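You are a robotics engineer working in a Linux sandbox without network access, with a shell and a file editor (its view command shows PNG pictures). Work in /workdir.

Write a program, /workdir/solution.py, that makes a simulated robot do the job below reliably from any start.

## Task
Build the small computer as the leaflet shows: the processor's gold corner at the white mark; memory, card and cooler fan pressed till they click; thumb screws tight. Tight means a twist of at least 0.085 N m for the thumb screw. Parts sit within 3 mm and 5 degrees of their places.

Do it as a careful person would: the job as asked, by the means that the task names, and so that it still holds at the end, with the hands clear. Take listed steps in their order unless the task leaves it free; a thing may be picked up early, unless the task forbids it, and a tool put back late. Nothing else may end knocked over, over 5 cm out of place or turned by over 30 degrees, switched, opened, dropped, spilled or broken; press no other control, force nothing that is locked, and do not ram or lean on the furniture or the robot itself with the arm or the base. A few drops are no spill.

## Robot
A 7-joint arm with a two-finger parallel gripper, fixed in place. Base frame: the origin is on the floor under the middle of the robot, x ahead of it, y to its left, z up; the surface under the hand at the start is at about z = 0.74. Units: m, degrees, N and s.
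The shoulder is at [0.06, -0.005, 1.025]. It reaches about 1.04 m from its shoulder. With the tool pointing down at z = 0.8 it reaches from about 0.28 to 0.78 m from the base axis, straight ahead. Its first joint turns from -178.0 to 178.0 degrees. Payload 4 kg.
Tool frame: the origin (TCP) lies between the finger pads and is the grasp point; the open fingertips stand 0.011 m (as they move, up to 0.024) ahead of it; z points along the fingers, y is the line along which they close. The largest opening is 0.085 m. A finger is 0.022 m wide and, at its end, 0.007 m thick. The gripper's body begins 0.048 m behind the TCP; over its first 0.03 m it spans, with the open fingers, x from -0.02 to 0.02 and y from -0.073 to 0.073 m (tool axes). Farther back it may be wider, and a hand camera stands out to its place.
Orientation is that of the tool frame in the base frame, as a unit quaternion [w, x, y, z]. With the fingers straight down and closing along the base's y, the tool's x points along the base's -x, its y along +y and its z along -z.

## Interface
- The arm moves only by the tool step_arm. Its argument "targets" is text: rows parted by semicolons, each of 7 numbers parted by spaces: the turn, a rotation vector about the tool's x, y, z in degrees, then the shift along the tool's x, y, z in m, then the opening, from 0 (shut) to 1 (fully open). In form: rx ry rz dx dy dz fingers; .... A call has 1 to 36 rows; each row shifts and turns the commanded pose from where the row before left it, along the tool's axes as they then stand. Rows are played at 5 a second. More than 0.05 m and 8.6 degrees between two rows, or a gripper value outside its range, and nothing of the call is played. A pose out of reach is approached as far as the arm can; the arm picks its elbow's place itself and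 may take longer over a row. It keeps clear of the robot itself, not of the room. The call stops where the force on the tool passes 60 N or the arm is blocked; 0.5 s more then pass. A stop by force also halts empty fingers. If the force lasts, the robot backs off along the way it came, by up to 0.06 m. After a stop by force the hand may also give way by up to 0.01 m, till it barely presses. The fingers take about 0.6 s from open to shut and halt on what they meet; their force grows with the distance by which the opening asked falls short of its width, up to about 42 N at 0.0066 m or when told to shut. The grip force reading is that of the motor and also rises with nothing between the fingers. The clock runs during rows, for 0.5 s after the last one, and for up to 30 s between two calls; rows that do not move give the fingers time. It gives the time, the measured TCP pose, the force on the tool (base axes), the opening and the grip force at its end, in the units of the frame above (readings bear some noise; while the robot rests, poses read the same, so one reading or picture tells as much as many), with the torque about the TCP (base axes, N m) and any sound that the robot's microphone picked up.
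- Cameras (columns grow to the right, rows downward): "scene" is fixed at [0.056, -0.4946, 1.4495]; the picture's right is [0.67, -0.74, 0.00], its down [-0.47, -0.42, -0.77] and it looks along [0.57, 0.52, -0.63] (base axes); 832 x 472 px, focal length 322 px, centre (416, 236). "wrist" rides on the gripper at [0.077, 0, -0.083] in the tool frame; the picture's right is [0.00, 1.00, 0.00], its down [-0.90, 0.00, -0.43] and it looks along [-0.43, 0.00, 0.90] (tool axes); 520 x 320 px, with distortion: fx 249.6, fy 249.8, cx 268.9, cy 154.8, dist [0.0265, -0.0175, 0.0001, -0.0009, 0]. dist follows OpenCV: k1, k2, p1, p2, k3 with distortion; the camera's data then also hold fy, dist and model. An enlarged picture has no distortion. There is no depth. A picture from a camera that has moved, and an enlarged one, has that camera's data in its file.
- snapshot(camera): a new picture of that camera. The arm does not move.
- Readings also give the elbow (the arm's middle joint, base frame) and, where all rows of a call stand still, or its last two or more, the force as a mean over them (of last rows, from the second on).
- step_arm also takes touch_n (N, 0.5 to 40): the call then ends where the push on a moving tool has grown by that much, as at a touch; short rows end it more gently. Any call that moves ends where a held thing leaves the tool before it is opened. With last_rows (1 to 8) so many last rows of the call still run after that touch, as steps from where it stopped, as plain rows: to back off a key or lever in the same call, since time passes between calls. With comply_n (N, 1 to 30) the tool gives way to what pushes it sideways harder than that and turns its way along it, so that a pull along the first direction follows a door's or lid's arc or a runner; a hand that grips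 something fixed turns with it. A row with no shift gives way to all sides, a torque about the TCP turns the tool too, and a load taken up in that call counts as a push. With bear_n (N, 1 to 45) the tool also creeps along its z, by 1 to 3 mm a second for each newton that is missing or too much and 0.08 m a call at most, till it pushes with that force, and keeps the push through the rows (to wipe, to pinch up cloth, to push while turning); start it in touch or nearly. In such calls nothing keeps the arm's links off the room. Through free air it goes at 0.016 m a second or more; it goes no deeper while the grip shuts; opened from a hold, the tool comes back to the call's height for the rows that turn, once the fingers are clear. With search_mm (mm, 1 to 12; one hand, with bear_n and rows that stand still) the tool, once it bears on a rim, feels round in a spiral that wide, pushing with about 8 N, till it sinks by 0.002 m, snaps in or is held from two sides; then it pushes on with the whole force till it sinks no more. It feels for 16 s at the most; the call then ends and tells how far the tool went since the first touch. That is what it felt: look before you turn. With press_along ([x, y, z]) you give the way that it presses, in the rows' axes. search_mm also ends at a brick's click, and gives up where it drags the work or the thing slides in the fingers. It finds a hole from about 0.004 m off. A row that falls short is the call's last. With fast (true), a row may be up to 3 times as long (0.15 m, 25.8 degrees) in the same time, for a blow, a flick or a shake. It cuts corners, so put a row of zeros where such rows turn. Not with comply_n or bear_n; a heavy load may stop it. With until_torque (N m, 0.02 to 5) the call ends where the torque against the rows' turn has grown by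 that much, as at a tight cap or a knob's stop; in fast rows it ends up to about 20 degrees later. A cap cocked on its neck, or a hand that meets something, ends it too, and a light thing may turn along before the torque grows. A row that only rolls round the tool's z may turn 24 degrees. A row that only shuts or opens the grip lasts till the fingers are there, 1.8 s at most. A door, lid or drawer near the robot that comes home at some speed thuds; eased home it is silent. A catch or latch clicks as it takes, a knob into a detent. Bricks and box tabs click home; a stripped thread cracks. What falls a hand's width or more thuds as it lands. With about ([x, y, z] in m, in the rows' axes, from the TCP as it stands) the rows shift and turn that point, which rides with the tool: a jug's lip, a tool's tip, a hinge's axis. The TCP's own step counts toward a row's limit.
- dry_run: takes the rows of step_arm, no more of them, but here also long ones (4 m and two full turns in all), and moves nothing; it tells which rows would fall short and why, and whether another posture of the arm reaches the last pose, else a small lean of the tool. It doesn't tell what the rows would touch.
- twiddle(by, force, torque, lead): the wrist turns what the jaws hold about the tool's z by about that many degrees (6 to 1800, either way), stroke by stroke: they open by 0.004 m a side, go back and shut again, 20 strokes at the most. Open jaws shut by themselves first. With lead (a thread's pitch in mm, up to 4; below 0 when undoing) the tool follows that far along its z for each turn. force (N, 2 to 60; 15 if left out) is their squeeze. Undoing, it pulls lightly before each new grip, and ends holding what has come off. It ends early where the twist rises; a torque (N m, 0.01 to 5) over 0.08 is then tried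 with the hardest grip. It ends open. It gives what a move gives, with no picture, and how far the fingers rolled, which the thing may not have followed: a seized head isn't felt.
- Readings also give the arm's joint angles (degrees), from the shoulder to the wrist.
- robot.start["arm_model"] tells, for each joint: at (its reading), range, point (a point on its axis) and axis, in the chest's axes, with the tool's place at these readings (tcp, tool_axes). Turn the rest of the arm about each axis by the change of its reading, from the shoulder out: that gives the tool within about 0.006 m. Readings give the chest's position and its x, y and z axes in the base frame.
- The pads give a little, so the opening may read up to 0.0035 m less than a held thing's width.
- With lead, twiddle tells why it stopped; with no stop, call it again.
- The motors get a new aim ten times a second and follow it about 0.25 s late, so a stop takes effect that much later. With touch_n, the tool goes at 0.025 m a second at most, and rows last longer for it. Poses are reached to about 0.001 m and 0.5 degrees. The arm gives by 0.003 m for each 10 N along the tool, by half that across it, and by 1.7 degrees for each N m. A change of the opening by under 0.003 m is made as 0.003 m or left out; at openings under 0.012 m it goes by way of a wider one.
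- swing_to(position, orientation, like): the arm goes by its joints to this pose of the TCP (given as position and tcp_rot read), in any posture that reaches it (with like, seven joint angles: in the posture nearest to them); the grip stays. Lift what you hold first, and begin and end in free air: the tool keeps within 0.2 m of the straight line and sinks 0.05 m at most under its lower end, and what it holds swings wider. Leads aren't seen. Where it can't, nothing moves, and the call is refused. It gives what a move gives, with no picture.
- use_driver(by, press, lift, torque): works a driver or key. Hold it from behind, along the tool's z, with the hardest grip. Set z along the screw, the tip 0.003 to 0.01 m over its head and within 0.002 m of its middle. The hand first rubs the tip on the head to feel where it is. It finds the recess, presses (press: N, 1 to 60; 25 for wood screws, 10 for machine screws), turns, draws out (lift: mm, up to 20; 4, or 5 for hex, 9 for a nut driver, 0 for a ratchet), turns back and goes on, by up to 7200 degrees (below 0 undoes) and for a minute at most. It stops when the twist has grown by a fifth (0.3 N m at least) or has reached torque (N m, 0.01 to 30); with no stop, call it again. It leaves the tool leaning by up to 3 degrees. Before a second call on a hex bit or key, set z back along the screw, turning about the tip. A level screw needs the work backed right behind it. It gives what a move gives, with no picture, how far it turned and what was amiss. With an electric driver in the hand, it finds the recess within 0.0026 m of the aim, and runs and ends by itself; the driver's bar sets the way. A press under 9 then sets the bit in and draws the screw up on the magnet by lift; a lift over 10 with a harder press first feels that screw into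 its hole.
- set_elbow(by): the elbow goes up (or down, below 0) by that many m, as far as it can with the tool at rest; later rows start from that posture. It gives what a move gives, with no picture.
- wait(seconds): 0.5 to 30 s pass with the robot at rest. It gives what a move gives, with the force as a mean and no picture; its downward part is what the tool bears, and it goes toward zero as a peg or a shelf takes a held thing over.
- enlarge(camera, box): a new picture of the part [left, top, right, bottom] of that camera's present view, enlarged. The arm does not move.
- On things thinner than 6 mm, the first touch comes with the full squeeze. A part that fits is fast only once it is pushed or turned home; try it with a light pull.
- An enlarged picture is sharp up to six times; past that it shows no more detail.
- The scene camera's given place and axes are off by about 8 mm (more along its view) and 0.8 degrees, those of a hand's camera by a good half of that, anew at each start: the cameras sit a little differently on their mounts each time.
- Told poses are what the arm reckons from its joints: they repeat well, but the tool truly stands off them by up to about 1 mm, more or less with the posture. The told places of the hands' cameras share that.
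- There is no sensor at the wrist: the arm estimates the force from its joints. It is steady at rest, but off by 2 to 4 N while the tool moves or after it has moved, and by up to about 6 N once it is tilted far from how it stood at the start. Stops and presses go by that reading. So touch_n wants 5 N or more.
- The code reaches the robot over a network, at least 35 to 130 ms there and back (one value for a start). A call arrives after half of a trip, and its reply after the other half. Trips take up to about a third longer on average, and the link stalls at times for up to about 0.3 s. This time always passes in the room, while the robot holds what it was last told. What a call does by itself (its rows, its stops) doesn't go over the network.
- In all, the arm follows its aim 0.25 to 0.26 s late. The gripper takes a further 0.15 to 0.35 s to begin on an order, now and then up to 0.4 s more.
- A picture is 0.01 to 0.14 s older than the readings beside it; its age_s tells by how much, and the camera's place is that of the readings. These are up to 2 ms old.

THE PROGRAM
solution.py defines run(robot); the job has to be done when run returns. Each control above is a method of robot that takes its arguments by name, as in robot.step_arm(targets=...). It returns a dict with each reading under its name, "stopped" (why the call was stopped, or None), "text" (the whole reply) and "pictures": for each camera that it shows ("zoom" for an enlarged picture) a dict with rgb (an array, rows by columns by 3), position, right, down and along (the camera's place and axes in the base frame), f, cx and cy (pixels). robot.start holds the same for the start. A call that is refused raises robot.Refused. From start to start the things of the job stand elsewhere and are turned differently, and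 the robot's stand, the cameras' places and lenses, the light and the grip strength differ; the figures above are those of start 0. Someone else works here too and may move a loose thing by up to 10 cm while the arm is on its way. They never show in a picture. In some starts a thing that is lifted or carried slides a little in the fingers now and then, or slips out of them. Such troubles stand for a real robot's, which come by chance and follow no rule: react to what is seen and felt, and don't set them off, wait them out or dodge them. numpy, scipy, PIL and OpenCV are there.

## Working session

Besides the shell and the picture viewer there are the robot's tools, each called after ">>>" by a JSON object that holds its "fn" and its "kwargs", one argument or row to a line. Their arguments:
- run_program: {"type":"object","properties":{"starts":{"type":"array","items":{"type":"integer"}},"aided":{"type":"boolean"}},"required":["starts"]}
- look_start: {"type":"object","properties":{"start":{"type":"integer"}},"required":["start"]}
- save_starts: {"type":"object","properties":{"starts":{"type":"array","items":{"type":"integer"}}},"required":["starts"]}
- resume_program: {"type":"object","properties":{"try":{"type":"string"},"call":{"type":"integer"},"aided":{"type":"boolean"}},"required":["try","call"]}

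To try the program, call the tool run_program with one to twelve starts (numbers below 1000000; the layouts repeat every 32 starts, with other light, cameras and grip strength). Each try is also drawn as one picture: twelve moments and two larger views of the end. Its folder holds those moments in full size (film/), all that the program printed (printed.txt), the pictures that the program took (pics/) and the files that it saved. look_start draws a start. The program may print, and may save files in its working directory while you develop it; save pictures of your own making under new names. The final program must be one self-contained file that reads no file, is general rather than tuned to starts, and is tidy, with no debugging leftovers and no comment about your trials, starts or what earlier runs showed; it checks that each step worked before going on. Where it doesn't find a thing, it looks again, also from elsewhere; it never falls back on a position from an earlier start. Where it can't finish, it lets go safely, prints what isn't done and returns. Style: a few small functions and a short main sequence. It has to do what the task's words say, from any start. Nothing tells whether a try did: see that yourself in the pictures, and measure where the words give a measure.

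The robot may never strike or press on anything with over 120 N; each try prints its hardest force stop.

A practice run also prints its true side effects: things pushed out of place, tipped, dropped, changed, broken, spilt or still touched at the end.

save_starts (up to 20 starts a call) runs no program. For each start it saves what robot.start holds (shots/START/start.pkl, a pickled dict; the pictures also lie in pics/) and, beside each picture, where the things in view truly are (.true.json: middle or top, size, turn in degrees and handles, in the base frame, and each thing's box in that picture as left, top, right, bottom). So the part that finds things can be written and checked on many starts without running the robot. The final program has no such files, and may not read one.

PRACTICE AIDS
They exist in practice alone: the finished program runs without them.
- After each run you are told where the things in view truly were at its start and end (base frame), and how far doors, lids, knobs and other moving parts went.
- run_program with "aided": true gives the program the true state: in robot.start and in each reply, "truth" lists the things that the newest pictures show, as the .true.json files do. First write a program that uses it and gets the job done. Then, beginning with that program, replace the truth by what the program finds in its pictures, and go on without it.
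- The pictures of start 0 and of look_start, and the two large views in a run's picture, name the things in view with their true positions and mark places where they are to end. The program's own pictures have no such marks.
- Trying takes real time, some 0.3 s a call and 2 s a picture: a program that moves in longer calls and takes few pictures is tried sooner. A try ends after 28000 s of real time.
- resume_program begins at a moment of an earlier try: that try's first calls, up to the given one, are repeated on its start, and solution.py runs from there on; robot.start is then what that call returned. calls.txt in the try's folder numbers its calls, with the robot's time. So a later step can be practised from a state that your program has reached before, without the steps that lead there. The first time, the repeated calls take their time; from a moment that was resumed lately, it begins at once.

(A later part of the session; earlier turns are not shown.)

```bash
cd /workdir && wc -l src/*.py && cat src/i_steps.py | head -420
```

```text
   122 src/a_base.py
   194 src/b_models.py
   209 src/c_vision.py
    95 src/d_detect.py
   199 src/e_motion.py
   205 src/f_bench.py
   297 src/g_lost.py
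   239 src/h_plan.py
   401 src/i_steps.py
  1961 total
# ---------------------------------------------------------------- picking and placing

TIGHT_TORQUE, LAST_TORQUE = 0.12, 0.16


def headroom(tool, solids, pose):
    """How far the tool has to rise for its fingers to be over a part."""
    return extent(solids, pose)[1, 2] - extent(pads(0), tool)[0, 2]


def backed(tool, length):
    """The tool, drawn up by this length so that its pads slide past what is between them."""
    way = [0, 0, 1] - tool[2, 1] * tool[:3, 1]
    return frame(*length * way / norm(way)) @ tool


def approach(bench, lot, seat, plan):
    """Hovers over a part and measures it from there."""
    arm, solids, pose = bench.arm, lot.kind.solids, lot.pose @ seat
    tool = pose @ plan.hold @ frame(z=-RUN_IN)
    tool = backed(tool, max(headroom(tool, solids, pose) + 5, 0))
    arm.opening = plan.opening + 20
    bench.travel(raised(tool, max(20, TABLE_Z + 105 - tool[2, 3])), rest=4)
    picture = arm.look(corners(solids, pose), 12)
    picture.blockers += bench.things(but=lot)
    shift, turn = 1.5 if lot.loose else 3, 2 * (lot.name != "thumb screw" or abs(pose[2, 2]) < 0.99)
    seen, match = fit([picture], solids, pose, [shift, shift, 0.3, 0, 0, turn], [(lot.solids(but=seat), lot.pose)])
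    if match < (0.2 if lot.loose else 0.35):
        raise Trouble("it is not where it was")
    arm.opening = min(plan.opening, plan.width + 3.6) if plan.depth < 5 else plan.opening
    arm.move(raised(seen @ inv(pose) @ tool, 10))
    return seen, seen @ inv(pose) @ tool


def take(bench, lot, seat, plan):
    """Closes the fingers on a part. For a shallow hold they feel for the depth; that and a rough one are squeezed gently."""
    arm, shallow, hold = bench.arm, plan.depth < 5, plan.hold
    pose, above = approach(bench, lot, seat, plan)
    tool = pose @ hold
    arm.go(above, backed(tool @ frame(z=4 - RUN_IN), 4), backed(tool, 4) if shallow else tool @ frame(z=-4), pace=5.0, touch_n=8)
    if arm.stopped:
        raise Trouble("the fingers met something")
    if shallow:
        arm.align(backed(tool, 4))
        arm.shift((tool - backed(tool, 12))[:3, 3], 0.8, touch_n=5)
    if not shallow or arm.tool[2, 3] < tool[2, 3] - 3:
        arm.align(tool)
        hold = hold @ frame(*offsets(inv(tool) @ arm.tool) * [1, 0, 1, 0, 1, 0])
    note("felt", offsets(inv(tool) @ arm.tool))  #D
    arm.grip(max(plan.width - plan.slack - 2.2, 0) if shallow or plan.slack else 0)
    if not -3 - plan.slack < arm.width - plan.width < 2 or arm.width < 0.3 or arm.squeeze < 3:
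        raise Trouble("the fingers did not close on it")
    lot.give_up(seat)
    bench.load, bench.gripped, bench.held, bench.doubtful = lot.kind.solids, inv(hold), inv(hold), lot.loose
    if not stands_in_hole(bench, plan.step):
        lift(bench, plan.slack)


def stands_in_hole(bench, step):
    """Whether the held part is a screw that is in its hole already, where its thread may have caught."""
    error = (bench.arm.tool @ bench.held - bench.goal(step))[:3, 3]
    return step.fastening == "screw" and norm(error[:2]) < 3 and error[2] < step.entry + 3


def lift(bench, slack):
    arm, width = bench.arm, bench.arm.width
    arm.shift([0, 0, 25], 4.0, touch_n=20)
    if arm.stopped or arm.width < width - 2.5 - slack:
        set_down(bench, 28)
        raise Trouble("it does not come up as it should")


def drag(bench, lot, seat):
    """Draws a part to a freer spot with the shut fingertips pressed on it."""
    arm = bench.arm
    bench.lost = lot.give_up(seat)
    tool, shift = plan_drag(bench, lot, seat)
    arm.opening = 0
    bench.travel(raised(tool, 20), rest=4)
    arm.shift([0, 0, -50], 2.5, touch_n=7)
    arm.shift([0, 0, -6], 2.0)
    arm.shift(shift, 5.0, touch_n=15)
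    bench.lost = frame(*shift) @ bench.lost
    arm.shift([0, 0, 40], 8.0)


def closeups(arm, solids, pose, margin):
    """A picture of a part as a whole, and one of each of its ends."""
    whole = arm.look(corners(solids, pose), margin)
    points = moved(pose, outline(whole, solids, pose).points)
    if not len(points):
        return [whole]
    rows = whole.pixels(moved(inv(whole.pose), points))[:, 1]
    ends = np.sort(rows)[[len(rows) // 12, -1 - len(rows) // 12]]
    return [whole, *(arm.look(points[abs(rows - end) <= 0.25 * np.ptp(ends)], margin) for end in ends)]


def measure_held(bench):
    """Corrects the pose of the part in the hand. Only a clear gain counts as a slide or a turn in the fingers."""
    arm, solids, around = bench.arm, bench.load, bench.things()[:-1]
    pictures = closeups(arm, solids, arm.tool @ bench.held, 45)
    pose = arm.tool @ bench.gripped
    pivot = frame(*moved(arm.tool, [0, 0, fingertip(arm.width) - 6]), rz=yaw_of(arm.tool @ frame(rz=90)) + 90)
    best, match = fit(pictures, solids, pose, [1.2, 0.6, 0, 0, 0, 0.3], around, pivot)
    guesses = [(raised(pose, -3), [1.2, 0.6, 5, 0, 0, 0.3], 0.1), (raised(arm.tool @ bench.held, -2), [3, 0.6, 5, 0, 5, 0.3], 0.17)]
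    if bench.doubtful:
        guesses = [(pose, [2, 0.6, 0, 0, 4, 1], 0.04), *guesses, (arm.tool @ bench.held, [6, 0.6, 6, 1, 12, 2], 0.12)]
    for guess, spread, gain in guesses:
        other, better = fit(pictures, solids, guess, spread, around, pivot)
        if better > match + gain and np.abs(offsets(inv(best) @ other)).max() > 1.5:
            best, match = other, better
    note("held", offsets(inv(pivot) @ best @ inv(pose) @ pivot), match)  #D
    if match < 0.2:
        raise Trouble("it does not sit in the hand as it should")
    bench.held = inv(arm.tool) @ best


def measure_host(bench, step, part):
    """Corrects the pose of the step's host by a picture, in which the part is passed over; gives the height that it shows."""
    lot = step.host if isinstance(step.host, Lot) else None
    solids, pose = (lot.solids(), lot.pose) if lot else (bench.assembly(), bench.case)
    picture = bench.arm.look(corners([box(-90, 90, -90, 90, 0, 1, GREY)], frame(*bench.goal(step)[:3, 3], rz=yaw_of(pose))))
    picture.blockers += [(KINDS[step.name].solids, part)] + (bench.things(but=lot) if lot else [])
    seen, match = refit([picture], solids, raised(pose, 0.5))
    if len(outline(picture, solids, seen).points) < (40 if lot else 150):
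        return 0.0
    if match < 0.35:
        raise Trouble("its place is not where it was")
    level = raised(seen, pose[2, 3] - seen[2, 3])
    if lot:
        lot.pose = level
    else:
        bench.case = level
    for index, (name, solids, place) in enumerate(bench.built):
        if name == step.host == "cage":
            cage, match = fit([picture], solids, seen @ place, [1, 1, 0, 0, 0, 0.5])
            bench.built[index] = name, solids, inv(seen) @ cage if match > 0.5 else place
    return seen[2, 3] - pose[2, 3]


def height_over(bench, step):
    """How far the held part's middle is over its place."""
    return moved(bench.arm.tool @ bench.held - bench.goal(step), middle_of(bench.load))[2]


def has_entered(bench, step, unloaded):
    """Whether the lowered part is in its place. One that has to click is pressed first, and has to give way where it is snug."""
    arm, height = bench.arm, height_over(bench, step)
    if step.fastening == "click" and height < step.seated + step.snug:
        arm.press(50, unloaded, bench.held[:3, 3], bench.goal(step)[:3, 3])
        note("then", offsets(inv(bench.goal(step)) @ arm.tool @ bench.held))  #D
    if height_over(bench, step) > min(step.seated, height - step.snug + 2):
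        return arm.clicked
    return not step.fastening or arm.clicked or arm.is_caught()


def lower(bench, step, feel_round):
    """Lowers the held part by feel; tells whether it went into its place."""
    arm = bench.arm
    arm.clicked, unloaded = False, arm.force
    arm.shift([0, 0, -height_over(bench, step) - 2.5], 1.2, rest=2, touch_n=7)
    note("depth", offsets(inv(bench.goal(step)) @ arm.tool @ bench.held))  #D
    entered = has_entered(bench, step, unloaded)
    if entered or not feel_round:
        return entered
    arm.play([STILL] * 4, bear_n=10, search_mm=3, press_along=(-arm.tool[2, :3]).tolist())
    arm.shift(0.5 * (arm.force - unloaded) * (not arm.stopped), 3.0, rest=2)
    note("searched", offsets(inv(bench.goal(step)) @ arm.tool @ bench.held))  #D
    if isinstance(step.host, Lot):
        measure_held(bench)
    return has_entered(bench, step, unloaded)


def insert(bench, step):
    """Carries the held part to its place and puts it in, with a new look and a little farther off at each attempt."""
    arm, plain_attempts = bench.arm, 5 if isinstance(step.host, Lot) else 0
    bench.travel(raised(bench.goal(step) @ inv(bench.held), step.entry + 20), rest=4)
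    for attempt in range(-plain_attempts, 7):
        measure_held(bench)
        measure_host(bench, step, arm.tool @ bench.held)
        count = attempt + plain_attempts if attempt < 0 else max(attempt - 1, 0)
        nudge = moved(frame(rz=137.5 * count), [0.5 * np.sqrt(count), 0, step.entry + 3])
        arm.align(frame(*nudge) @ bench.goal(step) @ inv(bench.held))
        if lower(bench, step, attempt >= 0):
            return
        arm.shift([0, 0, 8], 4.0)
        arm.move(raised(bench.goal(step) @ inv(bench.held), step.entry + 20), pace=5.0, rest=4)
        bench.doubtful |= attempt > 0
    raise Trouble("it does not go into its place")


def release(bench, spare):
    """Opens the fingers a little and draws clear of the part, which counts as lost till it is noted somewhere."""
    arm, solids = bench.arm, bench.load
    bench.lost, bench.load = arm.tool @ bench.held, []
    arm.grip(max(arm.width + spare + 0.5, 13))
    tool = arm.tool @ frame(z=-RUN_IN)
    arm.go(tool, raised(tool, max(headroom(tool, solids, bench.lost) + 6, 0)), pace=5.0, rest=1)


def set_down(bench, depth):
    """Lowers the held part, by this depth at most, till it rests on something, and lets go of it."""
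    arm = bench.arm
    depth = min(depth, extent(CAMERAS + gripper(arm.width), arm.tool)[0, 2] - TABLE_Z)
    arm.shift([0, 0, -depth], 2.5, touch_n=7)
    release(bench, 8.0)


def put_down(bench, step):
    """Sets the held part down, to look at it and take it again from there."""
    if on_table(step):
        bench.travel(raised(bench.goal(step) @ inv(bench.held), 20), rest=4)
        set_down(bench, 45)
    else:
        insert(bench, step)
        release(bench, 8.0)


def tighten(bench, step):
    """Turns a thumb screw till it is tight, and then a little more. Between the turns the hand is set back on its head."""
    arm, travel = bench.arm, height_over(bench, step)
    home = np.r_[(arm.tool @ bench.held)[:2, 3], (bench.goal(step) @ inv(bench.gripped))[2, 3]]
    for _ in range(8):
        with suppress(Slipped):
            arm.call("twiddle", by=600, force=15, torque=TIGHT_TORQUE, lead=1.0)
        if "torque asked" in str(arm.stopped):
            arm.call("twiddle", by=90, force=15, torque=LAST_TORQUE, lead=1.0)
            return True
        travel = max(travel - 1.4, 0)
        arm.grip(21)
        arm.align(raised(hand_pose(home, heading_of(arm.tool)), travel))
    return False


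def press_from_above(bench, step):
    """Presses on the top of a part with the shut fingertips till it clicks."""
    arm, pose = bench.arm, bench.goal(step)
    spot = moved(pose, [0, 0, extent(KINDS[step.name].solids)[1, 2]])
    heading = min((heading_of(arm.tool) + turn for turn in (90, -90)), key=lambda h: abs(wrapped(h - bearing(spot))))
    top = hand_pose(spot, heading) @ frame(z=-fingertip(0))
    arm.opening = 0
    arm.move(raised(top, 30))
    for _ in range(2):
        arm.align(raised(top, 8))
        unloaded = arm.force
        arm.shift([0, 0, -12], 1.2, rest=2, touch_n=6)
        note("top", offsets(inv(top) @ arm.tool))  #D
        arm.press(54, unloaded, [0, 0, fingertip(0)], spot)
        note("top", offsets(inv(top) @ arm.tool), arm.clicked)  #D
        arm.shift([0, 0, 25], 5.0)
        if arm.clicked:
            return
    raise Trouble("it does not click")


def straighten(bench, step, opening):
    """Closes the fingertips once more on a part that a press from above may have left leaning in its slot."""
    arm, tool = bench.arm, bench.goal(step) @ inv(bench.gripped)
    tool = backed(tool, headroom(tool, KINDS[step.name].solids, bench.goal(step)) - 8)
    arm.opening = opening
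    arm.move(raised(tool @ frame(z=-RUN_IN), 15))
    arm.go(tool @ frame(z=-RUN_IN), tool, pace=5.0, touch_n=8)
    if not arm.stopped:
        arm.align(tool)
        arm.grip(0)
    arm.grip(opening)
    arm.move(tool @ frame(z=-RUN_IN), pace=5.0, rest=1)


def check(bench, step):
    """Looks whether a part sits in its place, and notes it as built."""
    arm, solids = bench.arm, KINDS[step.name].solids
    arm.opening = FULL_OPENING
    arm.go(raised(arm.tool, 45), rest=4)
    height = 0.0
    with suppress(Trouble):
        height = measure_host(bench, step, bench.goal(step))
    goal, case = raised(bench.goal(step), height), raised(bench.case, height)
    pictures, around = closeups(arm, solids, goal, 30), [(bench.assembly(), case)]
    pose, match = fit(pictures, solids, goal, [1.5, 1.5, 0, 0, 0, 1], around)
    askew, better = fit(pictures, solids, raised(goal, 3), [4, 4, 6, 4, 4, 3], around)
    note("result", offsets(inv(goal) @ pose), match, "askew", offsets(inv(goal) @ askew), better)  #D
    unseated = step.entry < 20 and better > match + 0.3 and norm((askew - goal)[:3, 3]) > 3
    if not step.fastening and (match < 0.25 or unseated):
        raise Trouble("it does not sit in its place")
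    bench.built.append((step.name, solids, inv(case) @ pose))
    bench.lost = None


def build_in(bench, step):
    """Puts the held part in its place, fastens it and checks it."""
    arm = bench.arm
    if not stands_in_hole(bench, step):
        insert(bench, step)
    tight = step.fastening != "screw" or tighten(bench, step)
    release(bench, 0.0 if step.fastening == "screw" else 4.0)
    if not tight:
        raise Trouble("it does not get tight")
    if step.fastening == "click" and not arm.clicked:
        opening = arm.opening
        press_from_above(bench, step)
        with suppress(Trouble):
            straighten(bench, step, opening)
    check(bench, step)


def let_go(bench):
    """Leaves the hand empty and clear of things; a part in it is set down as it hangs, if possible on a free spot."""
    arm = bench.arm
    if bench.load:
        low, high = extent(bench.load, arm.tool @ bench.held)
        middle = np.r_[(low + high)[:2] / 2, low[2] - 50]
        for spot in free_spots(bench, norm(high - low) / 2, middle, 1):
            arm.go(*bench.route(frame(*spot, rz=bearing(spot) - bearing(middle)) @ frame(*-middle) @ arm.tool))
        set_down(bench, 200)
    else:
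        arm.grip(max(arm.width + 5, 13))
        arm.shift(-RUN_IN * arm.tool[:3, 2], 5.0)
    arm.shift([0, 0, 30], 8.0)


def is_home(bench, step, pose):
    """Whether a part that was found in this pose needs nothing more."""
    solids, goal = KINDS[step.name].solids, bench.goal(step)
    gaps = [norm(corners(solids, pose @ turn) - corners(solids, goal), axis=1).max() for turn in turns_of(step.name)]
    return not step.fastening and min(gaps) < step.seated - 1.5


def move_part(bench, step, moves):
    """Moves the step's part once: into its place, or where it can be held better. Tells whether it is in its place."""
    lot = locate(bench, step.name)
    seat = min(lot.seats, key=lambda seat: norm((lot.pose @ seat)[:3, 3] - SHOULDER))
    if lot.loose and is_home(bench, step, lot.pose @ seat):
        bench.built.append((step.name, lot.kind.solids, inv(bench.case) @ lot.give_up(seat)))
        return True
    plan = plan_move(bench, step, lot, seat, moves)
    if plan.step is None:
        drag(bench, lot, seat)
        return False
    try:
        take(bench, lot, seat, plan)
    except Trouble:
        bench.failed_holds.append(lot.pose @ seat @ plan.hold)
        if not bench.load and bench.lost is None:
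            if lot.loose or lot.missed:
                bench.lost = lot.give_up(seat)
            lot.missed = not lot.missed
        raise
    if isinstance(plan.step.host, Lot):
        put_down(bench, plan.step)
        return False
    try:
        build_in(bench, plan.step)
    except Trouble as trouble:
        if bench.load and not isinstance(trouble, Slipped):
            put_down(bench, plan_rest(bench, step, lot, seat, plan.hold))
        raise
    return True


def install(bench, step):
    """Works on a step till it is done, starting afresh after each trouble."""
    troubles, moves, clear = [], 0, True
    while len(troubles) < 10 and moves < 14:
        try:
            if not clear:
                let_go(bench)
                find_case_again(bench)
            if move_part(bench, step, moves):
                return
            moves, clear = moves + 1, True
        except Trouble as trouble:
            note("TROUBLE", repr(trouble), "call", _L["n"])  #D
            troubles.append(trouble)
            clear = False
            if bench.load and isinstance(trouble, Slipped):
                bench.lost, bench.load = bench.arm.tool @ bench.held, []
    with suppress(Trouble):
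        let_go(bench)
    raise Trouble("no hold leads to its place" if clear else troubles[-1])


def prepare(robot):
    arm = Arm(robot)
    bench = Bench(arm, calibrate_camera(arm, find_case(arm)))
    survey(bench)
    return bench


def run(robot):
    done = 0
    try:
        bench = prepare(robot)
        for step in STEPS:
            install(bench, step)
            done += 1
        bench.arm.shift([0, 0, 80], 20.0)
    except Trouble as trouble:
        if done < len(STEPS):
            print("Stopped at the %s: %s." % (STEPS[done].name, trouble))
            print("Not done:", ", ".join(step.name for step in STEPS[done:]))
```

```bash
cd /workdir && cat dev/ck.py | head -70; grep -n "STEP\|TROUBLE\|result" runs/049_start160/printed.txt | cut -c1-200 | tail -14
```

```text
# ck.py RUNPREFIX...: end state of aided runs against the leaflet
import pickle,glob,sys,re,numpy as np
W={'small mainboard':([(-68,9.5,770)],360),'new processor':([(-54,27.5,763)],360),'small heatsink':([(-54,27.5,782)],180),'cooler fan':([(-54,27.5,801)],90),'network card':([(-129.5,47.5,784)],360),
'blue memory module':([(-62,-28.5,775),(-62,-50.5,775)],360),'slim power unit':([(121,22,769)],360),'twin drive cage':([(53,22,779)],360),'white case fan':([(53,-80,778)],360),'small hard drive':([(40.5,38,794),(65.5,38,794)],360),
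'thumb screw':([(-145,-67.5,765),(9,53.5,765),(53,-40,765)],1)}
for d in sorted(g for a in sys.argv[1:] for g in glob.glob('/workdir/runs/%s*'%a)):
    T=pickle.load(open(d+'/truth.pkl','rb')); L=[t for n in sorted(T) for t in T[n]]; case=[t for t in L if t['name']=='small computer case'][-1]
    a=np.radians(case['yaw']); R=np.array([[np.cos(a),np.sin(a),0],[-np.sin(a),np.cos(a),0],[0,0,1]]); bad=[]; worst=0
    for name,(spots,sym) in W.items():
        for s in spots:
            c=[(R@(1000*(np.array(t['centre'])-[*case['centre'][:2],0]))-s,t) for t in L if t['name']==name]; c=[x for x in c if np.linalg.norm(x[0])<11]
            if not c: bad.append(name+' MISSING'); continue
            e,t=c[-1]; y=(t['yaw']-case['yaw']+sym/2)%sym-sym/2; worst=max(worst,np.linalg.norm(e))
            if np.linalg.norm(e)>2.5 or abs(y)>3 or t['tilt']>2: bad.append('%s %s yaw %d tilt %d'%(name,e.round(1),y,t['tilt']))
    log=open(d+'/log.txt').read(); steps=re.split('== step ',log)[1:]
    print(d.split('/')[-1],'OK' if not bad else bad,'worst %.1f'%worst,'snaps',[s.split()[0] for s in steps if re.search('heard[^|]*(snap|click)',s)],'tight',[s.split()[0] for s in steps if 'torque asked' in s],'sounds',set(re.findall(r'heard: *([a-z ,]*)',log))-{'snap','snap '},'slips',log.count('TROUBLE Slipped'))
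```

```bash
cd /workdir && cat src/a_base.py src/b_models.py
```

```text
"""Builds the small computer in the order of its leaflet.

Every part is described by a few coloured prisms. Parts are found, and measured
on the table, in the hand and in their places, by fitting those prisms to
pictures of the hand camera. Lengths are in mm, angles in degrees, and a pose
is a 4 x 4 matrix.
"""
from collections import namedtuple
from contextlib import suppress
from functools import lru_cache
from itertools import product

import cv2
import numpy as np
from scipy.optimize import least_squares
from scipy.spatial.distance import cdist
from scipy.spatial.transform import Rotation

TABLE_Z, FLOOR_Z = 740.0, 748.0
SHOULDER = np.array([60.0, 0.0, 1025.0])


# ---------------------------------------------------------------- geometry

def frame(x=0.0, y=0.0, z=0.0, rx=0.0, ry=0.0, rz=0.0):
    """The pose with this shift and this rotation vector."""
    pose = np.eye(4)
    pose[:3, :3] = Rotation.from_rotvec([rx, ry, rz], degrees=True).as_matrix()
    pose[:3, 3] = x, y, z
    return pose


def offsets(pose):
    """The six numbers from which frame() makes this pose."""
    return np.r_[pose[:3, 3], Rotation.from_matrix(pose[:3, :3]).as_rotvec(degrees=True)]


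inv = np.linalg.inv
norm = np.linalg.norm


def moved(pose, points):
    return np.asarray(points) @ pose[:3, :3].T + pose[:3, 3]


def wrapped(angle):
    return (angle + 180.0) % 360.0 - 180.0


def yaw_of(pose):
    return np.degrees(np.arctan2(pose[1, 0], pose[0, 0]))


def bearing(point):
    return np.degrees(np.arctan2(point[..., 1] - SHOULDER[1], point[..., 0] - SHOULDER[0]))


def raised(pose, height):
    return frame(z=height) @ pose


Solid = namedtuple("Solid", "normals limits starts ends colour")


def prism(corners, z0, z1, colour):
    """An upright solid on a convex, counter-clockwise outline."""
    corners = np.array(corners, float)
    sides = np.roll(corners, -1, 0) - corners
    out = np.c_[sides[:, 1], -sides[:, 0]] / norm(sides, axis=1)[:, None]
    low, high = (np.c_[corners, np.full(len(corners), z)] for z in (z0, z1))
    return Solid(normals=np.r_[np.c_[out, np.zeros(len(out))], [[0, 0, 1], [0, 0, -1]]],
                 limits=np.r_[(out * corners).sum(1), z1, -z0],
                 starts=np.r_[high, low, low],
                 ends=np.r_[np.roll(high, -1, 0), np.roll(low, -1, 0), high],
                 colour=np.array(colour, float))


def box(x0, x1, y0, y1, z0, z1, colour):
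    (x0, x1), (y0, y1) = sorted((x0, x1)), sorted((y0, y1))
    return prism([(x0, y0), (x1, y0), (x1, y1), (x0, y1)], z0, z1, colour)


def disc(x, y, radius, z0, z1, colour, sides=20):
    turn = np.arange(sides) * 2 * np.pi / sides
    return prism(np.c_[x + radius * np.cos(turn), y + radius * np.sin(turn)], z0, z1, colour)


def placed(solids, pose):
    """The solids, carried to the pose."""
    return [Solid(normals, solid.limits + normals @ pose[:3, 3], moved(pose, solid.starts), moved(pose, solid.ends),
                  solid.colour) for solid in solids for normals in [solid.normals @ pose[:3, :3].T]]


def corners(solids, pose=np.eye(4)):
    return moved(pose, np.concatenate([solid.starts for solid in solids]))


def extent(solids, pose=np.eye(4)):
    """The low and the high corner of the box round the solids."""
    points = corners(solids, pose)
    return np.array([points.min(0), points.max(0)])


def middle_of(solids):
    return extent(solids).mean(0)


def footprint(solids, pose):
    return cv2.convexHull(corners(solids, pose)[:, :2].astype(np.float32))


def edge_points(solids, spacing=4.0):
    starts, ends = corners(solids), np.concatenate([solid.ends for solid in solids])
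    return np.concatenate([np.linspace(a, b, 2 + int(min(norm(b - a) / spacing, 100))) for a, b in zip(starts, ends)])


def distance(points, solids):
    """Roughly how far the nearest of a set of points lies outside the solids; for several sets, for each."""
    columns = np.ascontiguousarray(np.swapaxes(points, -1, -2))
    return np.min([(solid.normals @ columns - solid.limits[:, None]).max(-2).min(-1) for solid in solids], 0, initial=np.inf)


# ---------------------------------------------------------------- the parts

TABLE = np.array([160.0, 165.0, 155.0])
GREEN, LEAF, MINT, TEAL = (52, 82, 52), (80, 132, 88), (82, 158, 108), (120, 139, 137)
BLUE, AZURE, PURPLE, RED, PINK = (55, 76, 130), (58, 97, 165), (145, 100, 143), (182, 62, 53), (148, 86, 77)
YELLOW, GOLD, BRASS, BRONZE = (245, 205, 70), (200, 175, 100), (205, 165, 65), (105, 85, 48)
BLACK, DARK, SHADED, STEEL, GREY = (50, 48, 45), (94, 93, 92), (135, 130, 120), (160, 150, 135), (165, 166, 164)
SLATE, SILVER, CREAM, WHITE, GLARE = (140, 143, 146), (200, 197, 190), (205, 192, 168), (232, 227, 217), (400, 390, 370)
BOTH = (-1, 1)
SIDEWAYS = frame(rx=90) @ frame(ry=90)


def guides(x, y, a, b, along_a, along_b, height, colour):
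    """Four angles, 3 thick, round the corners of a rectangle with half sides a and b."""
    return [solid for i in BOTH for j in BOTH for solid in (
        box(x + i * a, x + i * (a + 3), y + j * (b + 3), y + j * (b - along_b), 0, height, colour),
        box(x + i * a, x + i * (a - along_a), y + j * b, y + j * (b + 3), 0, height, colour))]


def funnel(pose, inner, outer, length, height, chamfer, colour):
    """Two walls along the pose's x, bevelled towards the gap between them."""
    shape = [(inner, 0), (outer, 0), (outer, height), (inner + chamfer, height), (inner, height - chamfer)]
    return [solid for turn in (0, 180)
            for solid in placed([prism(shape, -length, length, colour)], pose @ frame(rz=turn) @ SIDEWAYS)]


def slot(pose, length, post_height, colour):
    return [*funnel(pose, 1, 3.65, length, 7.4, 1.2, colour),
            *funnel(pose @ frame(rz=90), length, length + 3.6, 3.65, post_height, 1.55, CREAM)]


SCREW_HOLES = ((-145, -67.5), (9, 53.5), (53, -40))
CASE_PINS = ((10, -68.5), (-145, 86.5))
CASE = [
    box(-158, 158, -99, 99, -2.7, 0, GREY), box(-158, 158, 96, 99, 0, 62, GREY), box(-158, 158, -99, -96, 0, 16, GREY),
    *(box(side * 155, side * 158, -99, 99, 0, 16, GREY) for side in BOTH),
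    *(disc(x, y, 5, 0, 8, BRASS, 6) for x, y in SCREW_HOLES + CASE_PINS),
    *(disc(x, y, 2.1, 0, 8.02, BLACK, 6) for x, y in SCREW_HOLES),
    *(disc(x, y, 2, 0, 12.6, BRASS, 10) for x, y in CASE_PINS),
    disc(-68, 9.5, 6, 0, 8, BLACK), *(box(33, 73, y, y + 8, 0, 8, GREY) for y in (-6, 74)),
    *guides(53, 38, 21.6, 54.6, 11, 11, 15.5, GREY), *guides(121, 22, 28.6, 70.6, 12, 12, 10.5, GREY),
    *guides(53, -80, 30.6, 8.1, 8, 8.1, 24, BLACK)]

BOARD = [
    box(-85, 85, -85, 85, -1.6, 0, GREEN), prism([(-17.1, -13.1), (-0.8, -13.1), (-17.1, 3.3)], 0, 0.02, WHITE),
    *(disc(x, y, radius, 0, z, colour) for x, y in ((-77, 77), (77, 44), (-77, -77), (78, -78))
      for radius, z, colour in ((5.1, 0.02, GOLD), (2.5, 0.04, DARK))),
    *(box(x0, x1, 65, 84, 0, z, colour) for x0, x1, z, colour in (
        (-49, -33, 26, STEEL), (-30, -14, 16, STEEL), (-10, 22, 13, BLUE), (26, 42, 26, STEEL), (47, 60, 22, PINK))),
    *(disc(x, y, 3.2, 0, 7.5, WHITE, 12) for x, y in (
        *((-14 + 9 * k, 55) for k in range(6)), (-44, 46), (-44, 29), (-44, 20), (62, -12), (62, -21))),
    *(box(-50.05 + 3.73 * k, -48.35 + 3.73 * k, -20, 4, 0, 20, BLACK) for k in range(7)),
    box(-9, 37, -5, 41, 0, 2.9, BLACK), box(-2.9, 30.9, 1.1, 34.9, 0, 3, BRONZE), box(8.8, 19.2, 10.8, 25.2, 0, 3.1, BLACK),
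    *(disc(x, 18, 2, 0, 18.4, STEEL, 10) for x in (-20, 48)), box(72.2, 81.8, -25.6, 17.6, 0, 11, CREAM),
    *slot(frame(6, -38), 66.95, 12.9, BLUE), *slot(frame(6, -60), 66.95, 12.9, BLUE), *slot(frame(-68, 36, rz=90), 22.6, 8.9, CREAM)]

SCREW = [disc(0, 0, 6.95, 18.1, 30, RED), disc(0, 0, 4.5, 7.9, 18.1, RED), disc(0, 0, 2.05, 1, 7.9, STEEL, 10)]
PROCESSOR = [box(-18.9, 18.9, -18.8, 18.8, 0, 1.2, GREEN), box(-16.75, 16.75, -9.05, 9.05, 0, 1.8, CREAM),
             box(-14.8, 14.8, -15.3, 15.3, 0, 4.2, CREAM), prism([(-14.1, -14.45), (-3, -14.45), (-14.1, -3.3)], 0, 4.22, YELLOW),
             box(-17, 17, -17, 17, -0.02, 1, BRONZE), box(-5.2, 5.2, -7.2, 7.2, -0.04, 1, BLACK)]
HEATSINK = [box(-27, 27, -27, 27, 0, 4, DARK), box(-40.7, 40.7, -6.9, 6.9, 0, 2.8, SILVER),
            *(box(-27, 27, 6.5 * k - 1.05, 6.5 * k + 1.05, 0, 28, SILVER) for k in range(-4, 5)),
            *(disc(side * 34, 0, 2.8, 0, 2.82, DARK) for side in BOTH),
            *(disc(side * 20, side * 20, 1.9, 20, 31.6, CREAM, 10) for side in BOTH)]
COOLER = [box(-25, 25, -25, 25, 0, 15, BLACK), disc(0, 0, 9.2, 0, 15.2, MINT)]
CARD = [box(-0.75, 0.75, -44, 44, 8, 48, LEAF), box(0, 0.77, -26, 18, 35.7, 43.8, WHITE),
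        box(-0.75, 0.75, -24, 20, 0, 9, LEAF), box(-0.77, 0.77, -23.3, 19.2, 0.1, 4.2, GOLD),
        box(0, 13, 24, 44, 12, 27, STEEL), box(0, 5, -38, -16, 12, 29.8, BLACK), box(0, 2.9, 2, 16, 14, 23.8, BLACK)]
MEMORY = [box(-66.6, 66.6, -0.68, 0.68, 0, 30, GREEN), box(-62.1, 62.1, -2.5, 2.5, 9, 31, AZURE),
          box(-56, -10, -2.52, 0, 13, 27.3, WHITE), box(-64.6, 64.6, -0.7, 0.7, 0.2, 3.4, GOLD)]
POWER = [box(-27.9, 27.9, -69.9, 69.9, 0, 42, SILVER), box(-22, 22, -62.2, -30.1, 0, 42.02, YELLOW),
         box(-22, 22, -24.2, 16.1, 0, 42.02, WHITE), *(box(-20, 20, 26.1 + 6 * k, 29.1 + 6 * k, 0, 42.02, BLACK) for k in range(7))]
CAGE = [box(-20.9, 20.9, -53.9, 53.9, 0, 2, TEAL), box(-20.9, 20.9, -53.9, 53.9, 1, 3, BLACK),
        box(-9, 9, -87.3, -53, 0, 2, TEAL), disc(0, -78, 2.8, -0.02, 2.02, GREY),
        *funnel(frame(), 50.8, 54.1, 17.9, 46, 1.55, TEAL),
        *(wall for x in (-12.5, 12.5) for wall in funnel(frame(x, rz=90), 5.35, 8.55, 54.05, 46, 1.55, TEAL)),
        *(box(side * 21, side * 21.1, 12 * k - 42.1, 12 * k - 37.1, 13.8, 35.9, BLACK) for side in BOTH for k in range(7))]
DRIVE = [box(-4.63, 4.63, -49.8, 49.8, 0.3, 70, BLACK), box(0, 4.65, -48.2, 48.2, 2, 69.3, GREY),
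         box(0, 4.67, -35, 35, 8, 50, WHITE), box(0, 4.67, -35, 35, 50, 63.5, PURPLE),
         box(-3.3, -1, -49.82, 0, 16, 50, GOLD)]
FAN = placed([box(-30, 30, -30, 30, -7.5, 7.5, WHITE), disc(0, 0, 28, -7.52, 7.52, SHADED),
              *(strut for side in BOTH for strut in placed([box(-28, 28, -1.5, 1.5, -7.53, 0, WHITE)], frame(rz=45 * side))),
              disc(0, 0, 12, -7.54, 7.54, WHITE), disc(0, 0, 11, 0, 7.56, SLATE)], frame(z=30, rx=90))
LEAFLET = placed([box(-210, 210, 0, 3, 0, 297, GLARE)], frame(y=-96, z=2, rx=-27))
LEAFLET_SPACE = placed([prism([(-100, 0), (97, 0), (42, 270)], -212, 212, WHITE)], SIDEWAYS)
TABLE_TOP = [box(-620, 700, -250, 500, -40, -8, TABLE)]
SURROUNDINGS = [box(-900, -600, -600, 900, -8, 900, WHITE), box(690, 900, -250, 900, -8, 300, WHITE)]

# The fingers may close on a handle, a box, across the named axes, reaching down its sides by one of the depths.
Handle = namedtuple("Handle", "bounds across depths")
# A part lies on the table turned by one of its sides. On its stand it waits in the seats, whose slots also take it
# in other poses. Which way round it is shows best from the heading called front.
Kind = namedtuple("Kind", "solids handles sides symmetry stand seats slots front", defaults=(1, [], [frame()], [], None))
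UP, OVER = [frame()], [frame(ry=180)]
ON_X, ON_Y = ([frame(ry=90 * side) for side in BOTH], [frame(rx=90 * side) for side in BOTH])
KINDS = {
    "mainboard": Kind(BOARD, [Handle((-50, -26, -20, 4, 0, 20), "xy", (16, 11))], UP, 1,
                      [box(-62, 62, -62, 62, 0, 14, DARK)], [frame(z=15.6)], UP),
    "power unit": Kind(POWER, [Handle((-28, 28, -70, 70, 0, 42), "xz", (24, 17))], UP + ON_X + ON_Y + OVER),
    "memory": Kind(MEMORY, [Handle((-62, 62, -2.5, 2.5, 9, 31), "y", (14, 11)), Handle((-62, 62, -0.68, 0.68, 0, 9), "y", (8,)),
                            Handle((-62, 62, -2.5, 2.5, 0, 31), "z", (4.5,))], ON_Y, 1,
                   [box(-55, 55, -30, 30, 0, 13, DARK), *(box(-55, 55, y - 0.9, y + 0.9, 5, 13.02, BLACK) for y in (-16, 16))],
                   [frame(y=y, z=5) for y in (-16, 16)], UP + [frame(z=70.6, ry=3) @ side @ frame(z=-15.5) for side in ON_X], 90),
    "thumb screw": Kind(SCREW, [Handle((-7, 7, -7, 7, 18, 30), "y", (9, 12.5)), Handle((-7, 7, -7, 7, 0.5, 30), "z", (11,))],
                        [frame(z=7, ry=90), frame(z=7, ry=127.5)] + OVER, 12,
                        [box(-60, 60, -18, 18, 0, 16, DARK)], [frame(x=x, z=8) for x in (-42, 0, 42)], UP),
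    "cooler fan": Kind(COOLER, [Handle((-25, 25, -25, 25, 0, 15), "yz", (11,))], UP + OVER + ON_X[:1], 4),
    "processor": Kind(PROCESSOR, [Handle((-14.8, 14.8, -15.4, 15.4, 1.2, 4.2), "y", (2.8,)),
                                  Handle((-14.8, 14.8, -15.4, 15.4, 1.8, 4.2), "x", (2.2,)),
                                  Handle((-18.8, 18.8, -18.8, 18.8, 0, 1.2), "yx", (3.8,))],
                      UP + OVER + [frame(rx=75) @ frame(rz=turn) for turn in range(0, 360, 90)], 1,
                      [box(-25, 25, -25, 25, 0, 3.2, DARK), box(-12, 12, -12, 12, 0, 14, DARK)], [frame(z=14)], UP),
    "cage": Kind(CAGE, [Handle((-21, 21, -54, 54, 0, 46), "xz", (22, 15))], UP + ON_X + ON_Y[:1] + OVER),
    "drive": Kind(DRIVE, [Handle((-4.7, 4.7, -50, 50, 0, 70), "x", (18, 13, 9, 7)), Handle((-4.7, 4.7, -50, 50, 0, 70), "z", (8.5,))],
                  ON_X + UP + ON_Y, 1, [box(-31, 31, -40, 40, 0, 23, DARK)], [frame(x=x, z=5) for x in (-17, 17)],
                  UP + [frame(z=49.8) @ side @ frame(z=-35) for side in ON_Y], 0),
    "heatsink": Kind(HEATSINK, [Handle((-27, 27, -27, 27, 0, 28), "yxz", (16,))], UP + ON_Y[:1] + OVER, 2),
    "case fan": Kind(FAN, [Handle((-30, 30, -7.5, 7.5, 0, 60), "yxz", (20, 13))], UP + ON_Y + ON_X + OVER, front=90),
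    "card": Kind(CARD, [Handle((-0.75, 0.75, -44, 44, 8, 48), "x", (15, 11)), Handle((0.75, 13, 24, 44, 12, 27), "yz", (11, 8)),
                        Handle((-0.75, 0.75, -24, 20, 0, 48), "z", (6,))], ON_X, 1,
                 [box(-14, 14, -25, 35, 0, 12, DARK), box(-0.9, 0.9, -25, 35, 5, 12.02, BLACK)],
                 [frame(y=-0.5, z=4.8, ry=2.2)], [frame(ry=-2.2), frame(ry=-2.2) @ frame(0, 29, 45.2, rx=90)], 0)}

# A part goes to its place on its host. It meets guides at the entry height above that place. Below the seated
# height it only waits for its fastening; for the snug length before that, it goes on only under a push.
Step = namedtuple("Step", "name host place entry seated fastening snug", defaults=(None, 0))
STEPS = [
    Step("mainboard", "case", frame(-67.5, 9.4, 9.6), 8, 2.6),
    Step("thumb screw", "case", frame(*SCREW_HOLES[0], 1.6), 9, 7.2, "screw"),
    Step("thumb screw", "case", frame(*SCREW_HOLES[1], 1.6), 9, 7.2, "screw"),
    Step("processor", "mainboard", frame(14, 18, 3), 4, 2.6),
    Step("heatsink", "mainboard", frame(14, 18, 7.1), 15, 5),
    Step("cooler fan", "heatsink", frame(0, 0, 28), 6.5, 4, "click"),
    Step("card", "mainboard", frame(-68, 38, 2.2), 7, 3.6, "click"),
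    Step("memory", "mainboard", frame(6, -38, 2.2), 11, 6.8, "click", 3.7),
    Step("memory", "mainboard", frame(6, -60, 2.2), 11, 6.8, "click", 3.7),
    Step("power unit", "case", frame(121, 22, 0), 13, 5),
    Step("cage", "case", frame(53, 38, 8), 10, 4),
    Step("thumb screw", "case", frame(*SCREW_HOLES[2], 2), 9, 7.2, "screw"),
    Step("case fan", "case", frame(53, -80, 0), 26, 8),
    Step("drive", "cage", frame(-12.5, 0, 3), 43, 8),
    Step("drive", "cage", frame(12.5, 0, 3), 43, 8)]


def turns_of(name):
    """The turns that leave a part as it was."""
    return [frame(rz=turn) for turn in range(0, 360, 360 // KINDS[name].symmetry)]


def lying(name, side):
    """The part over the origin, turned by the side and lifted by its shift off the plane z = 0."""
    low, high = extent(KINDS[name].solids, side)
    return frame(*-(low + high)[:2] / 2, side[2, 3] - low[2]) @ side


# ---------------------------------------------------------------- the hand

PAD_EDGE = [(11, -37.5), (11, -3.6), (10.5, -1.8), (9.2, -0.5), (7.4, 0)]
PAD = PAD_EDGE + [(-x, z) for x, z in PAD_EDGE[::-1]]


def fingertip(width):
    """How far ahead of the TCP the fingers end at this opening."""
    return 11 + np.sqrt(57.15 ** 2 - (width / 2 - 5) ** 2) - 43.15


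def pads(width):
    pad = placed([prism(PAD, 0, 1.5, BLACK), prism(PAD, 1.5, 6.6, DARK)], frame(0, -width / 2, fingertip(width), rx=90))
    return pad + placed(pad, frame(rz=180))


def pad_points(tools, widths):
    """Points on the ends of the pads, for each of the tool's poses and openings."""
    x, z, y, side = np.array([(*corner, y, side) for corner in PAD + [(0, 0)] for y in (0, 6.6) for side in BOTH]).T
    points = np.stack(np.broadcast_arrays(x, side * (y + widths[:, None] / 2), z + fingertip(widths)[:, None], 1), 1)
    return np.swapaxes(tools[:, :3] @ points, 1, 2)


def gripper(width):
    """The gripper behind its pads, in the tool's frame."""
    y, z = width / 2, fingertip(width)
    backing = [(y + 5, z - 53), (y + 32, z - 53), (y + 30, z - 45), (y + 13, z - 10), (y + 11, z - 5), (y + 5, z - 5)]
    links = [(5, -95), (64, -95), (max(y + 32.5, 64.5), -60), (y + 32, z - 47), (y + 15, z - 38), (y + 1, z - 38)]
    finger = placed([prism(backing, -8, 8, BLACK), prism(links, -19, 19, BLACK)], SIDEWAYS)
    return [*finger, *placed(finger, frame(rz=180)), disc(0, 0, 46, -330, -78, BLACK, 12)]


def hand(width):
    return pads(width) + gripper(width)


CAMERAS = [box(40, 103, -17, 17, -118, -75, BLACK), box(0, 82, -48, 48, -178, -135, WHITE)]
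```

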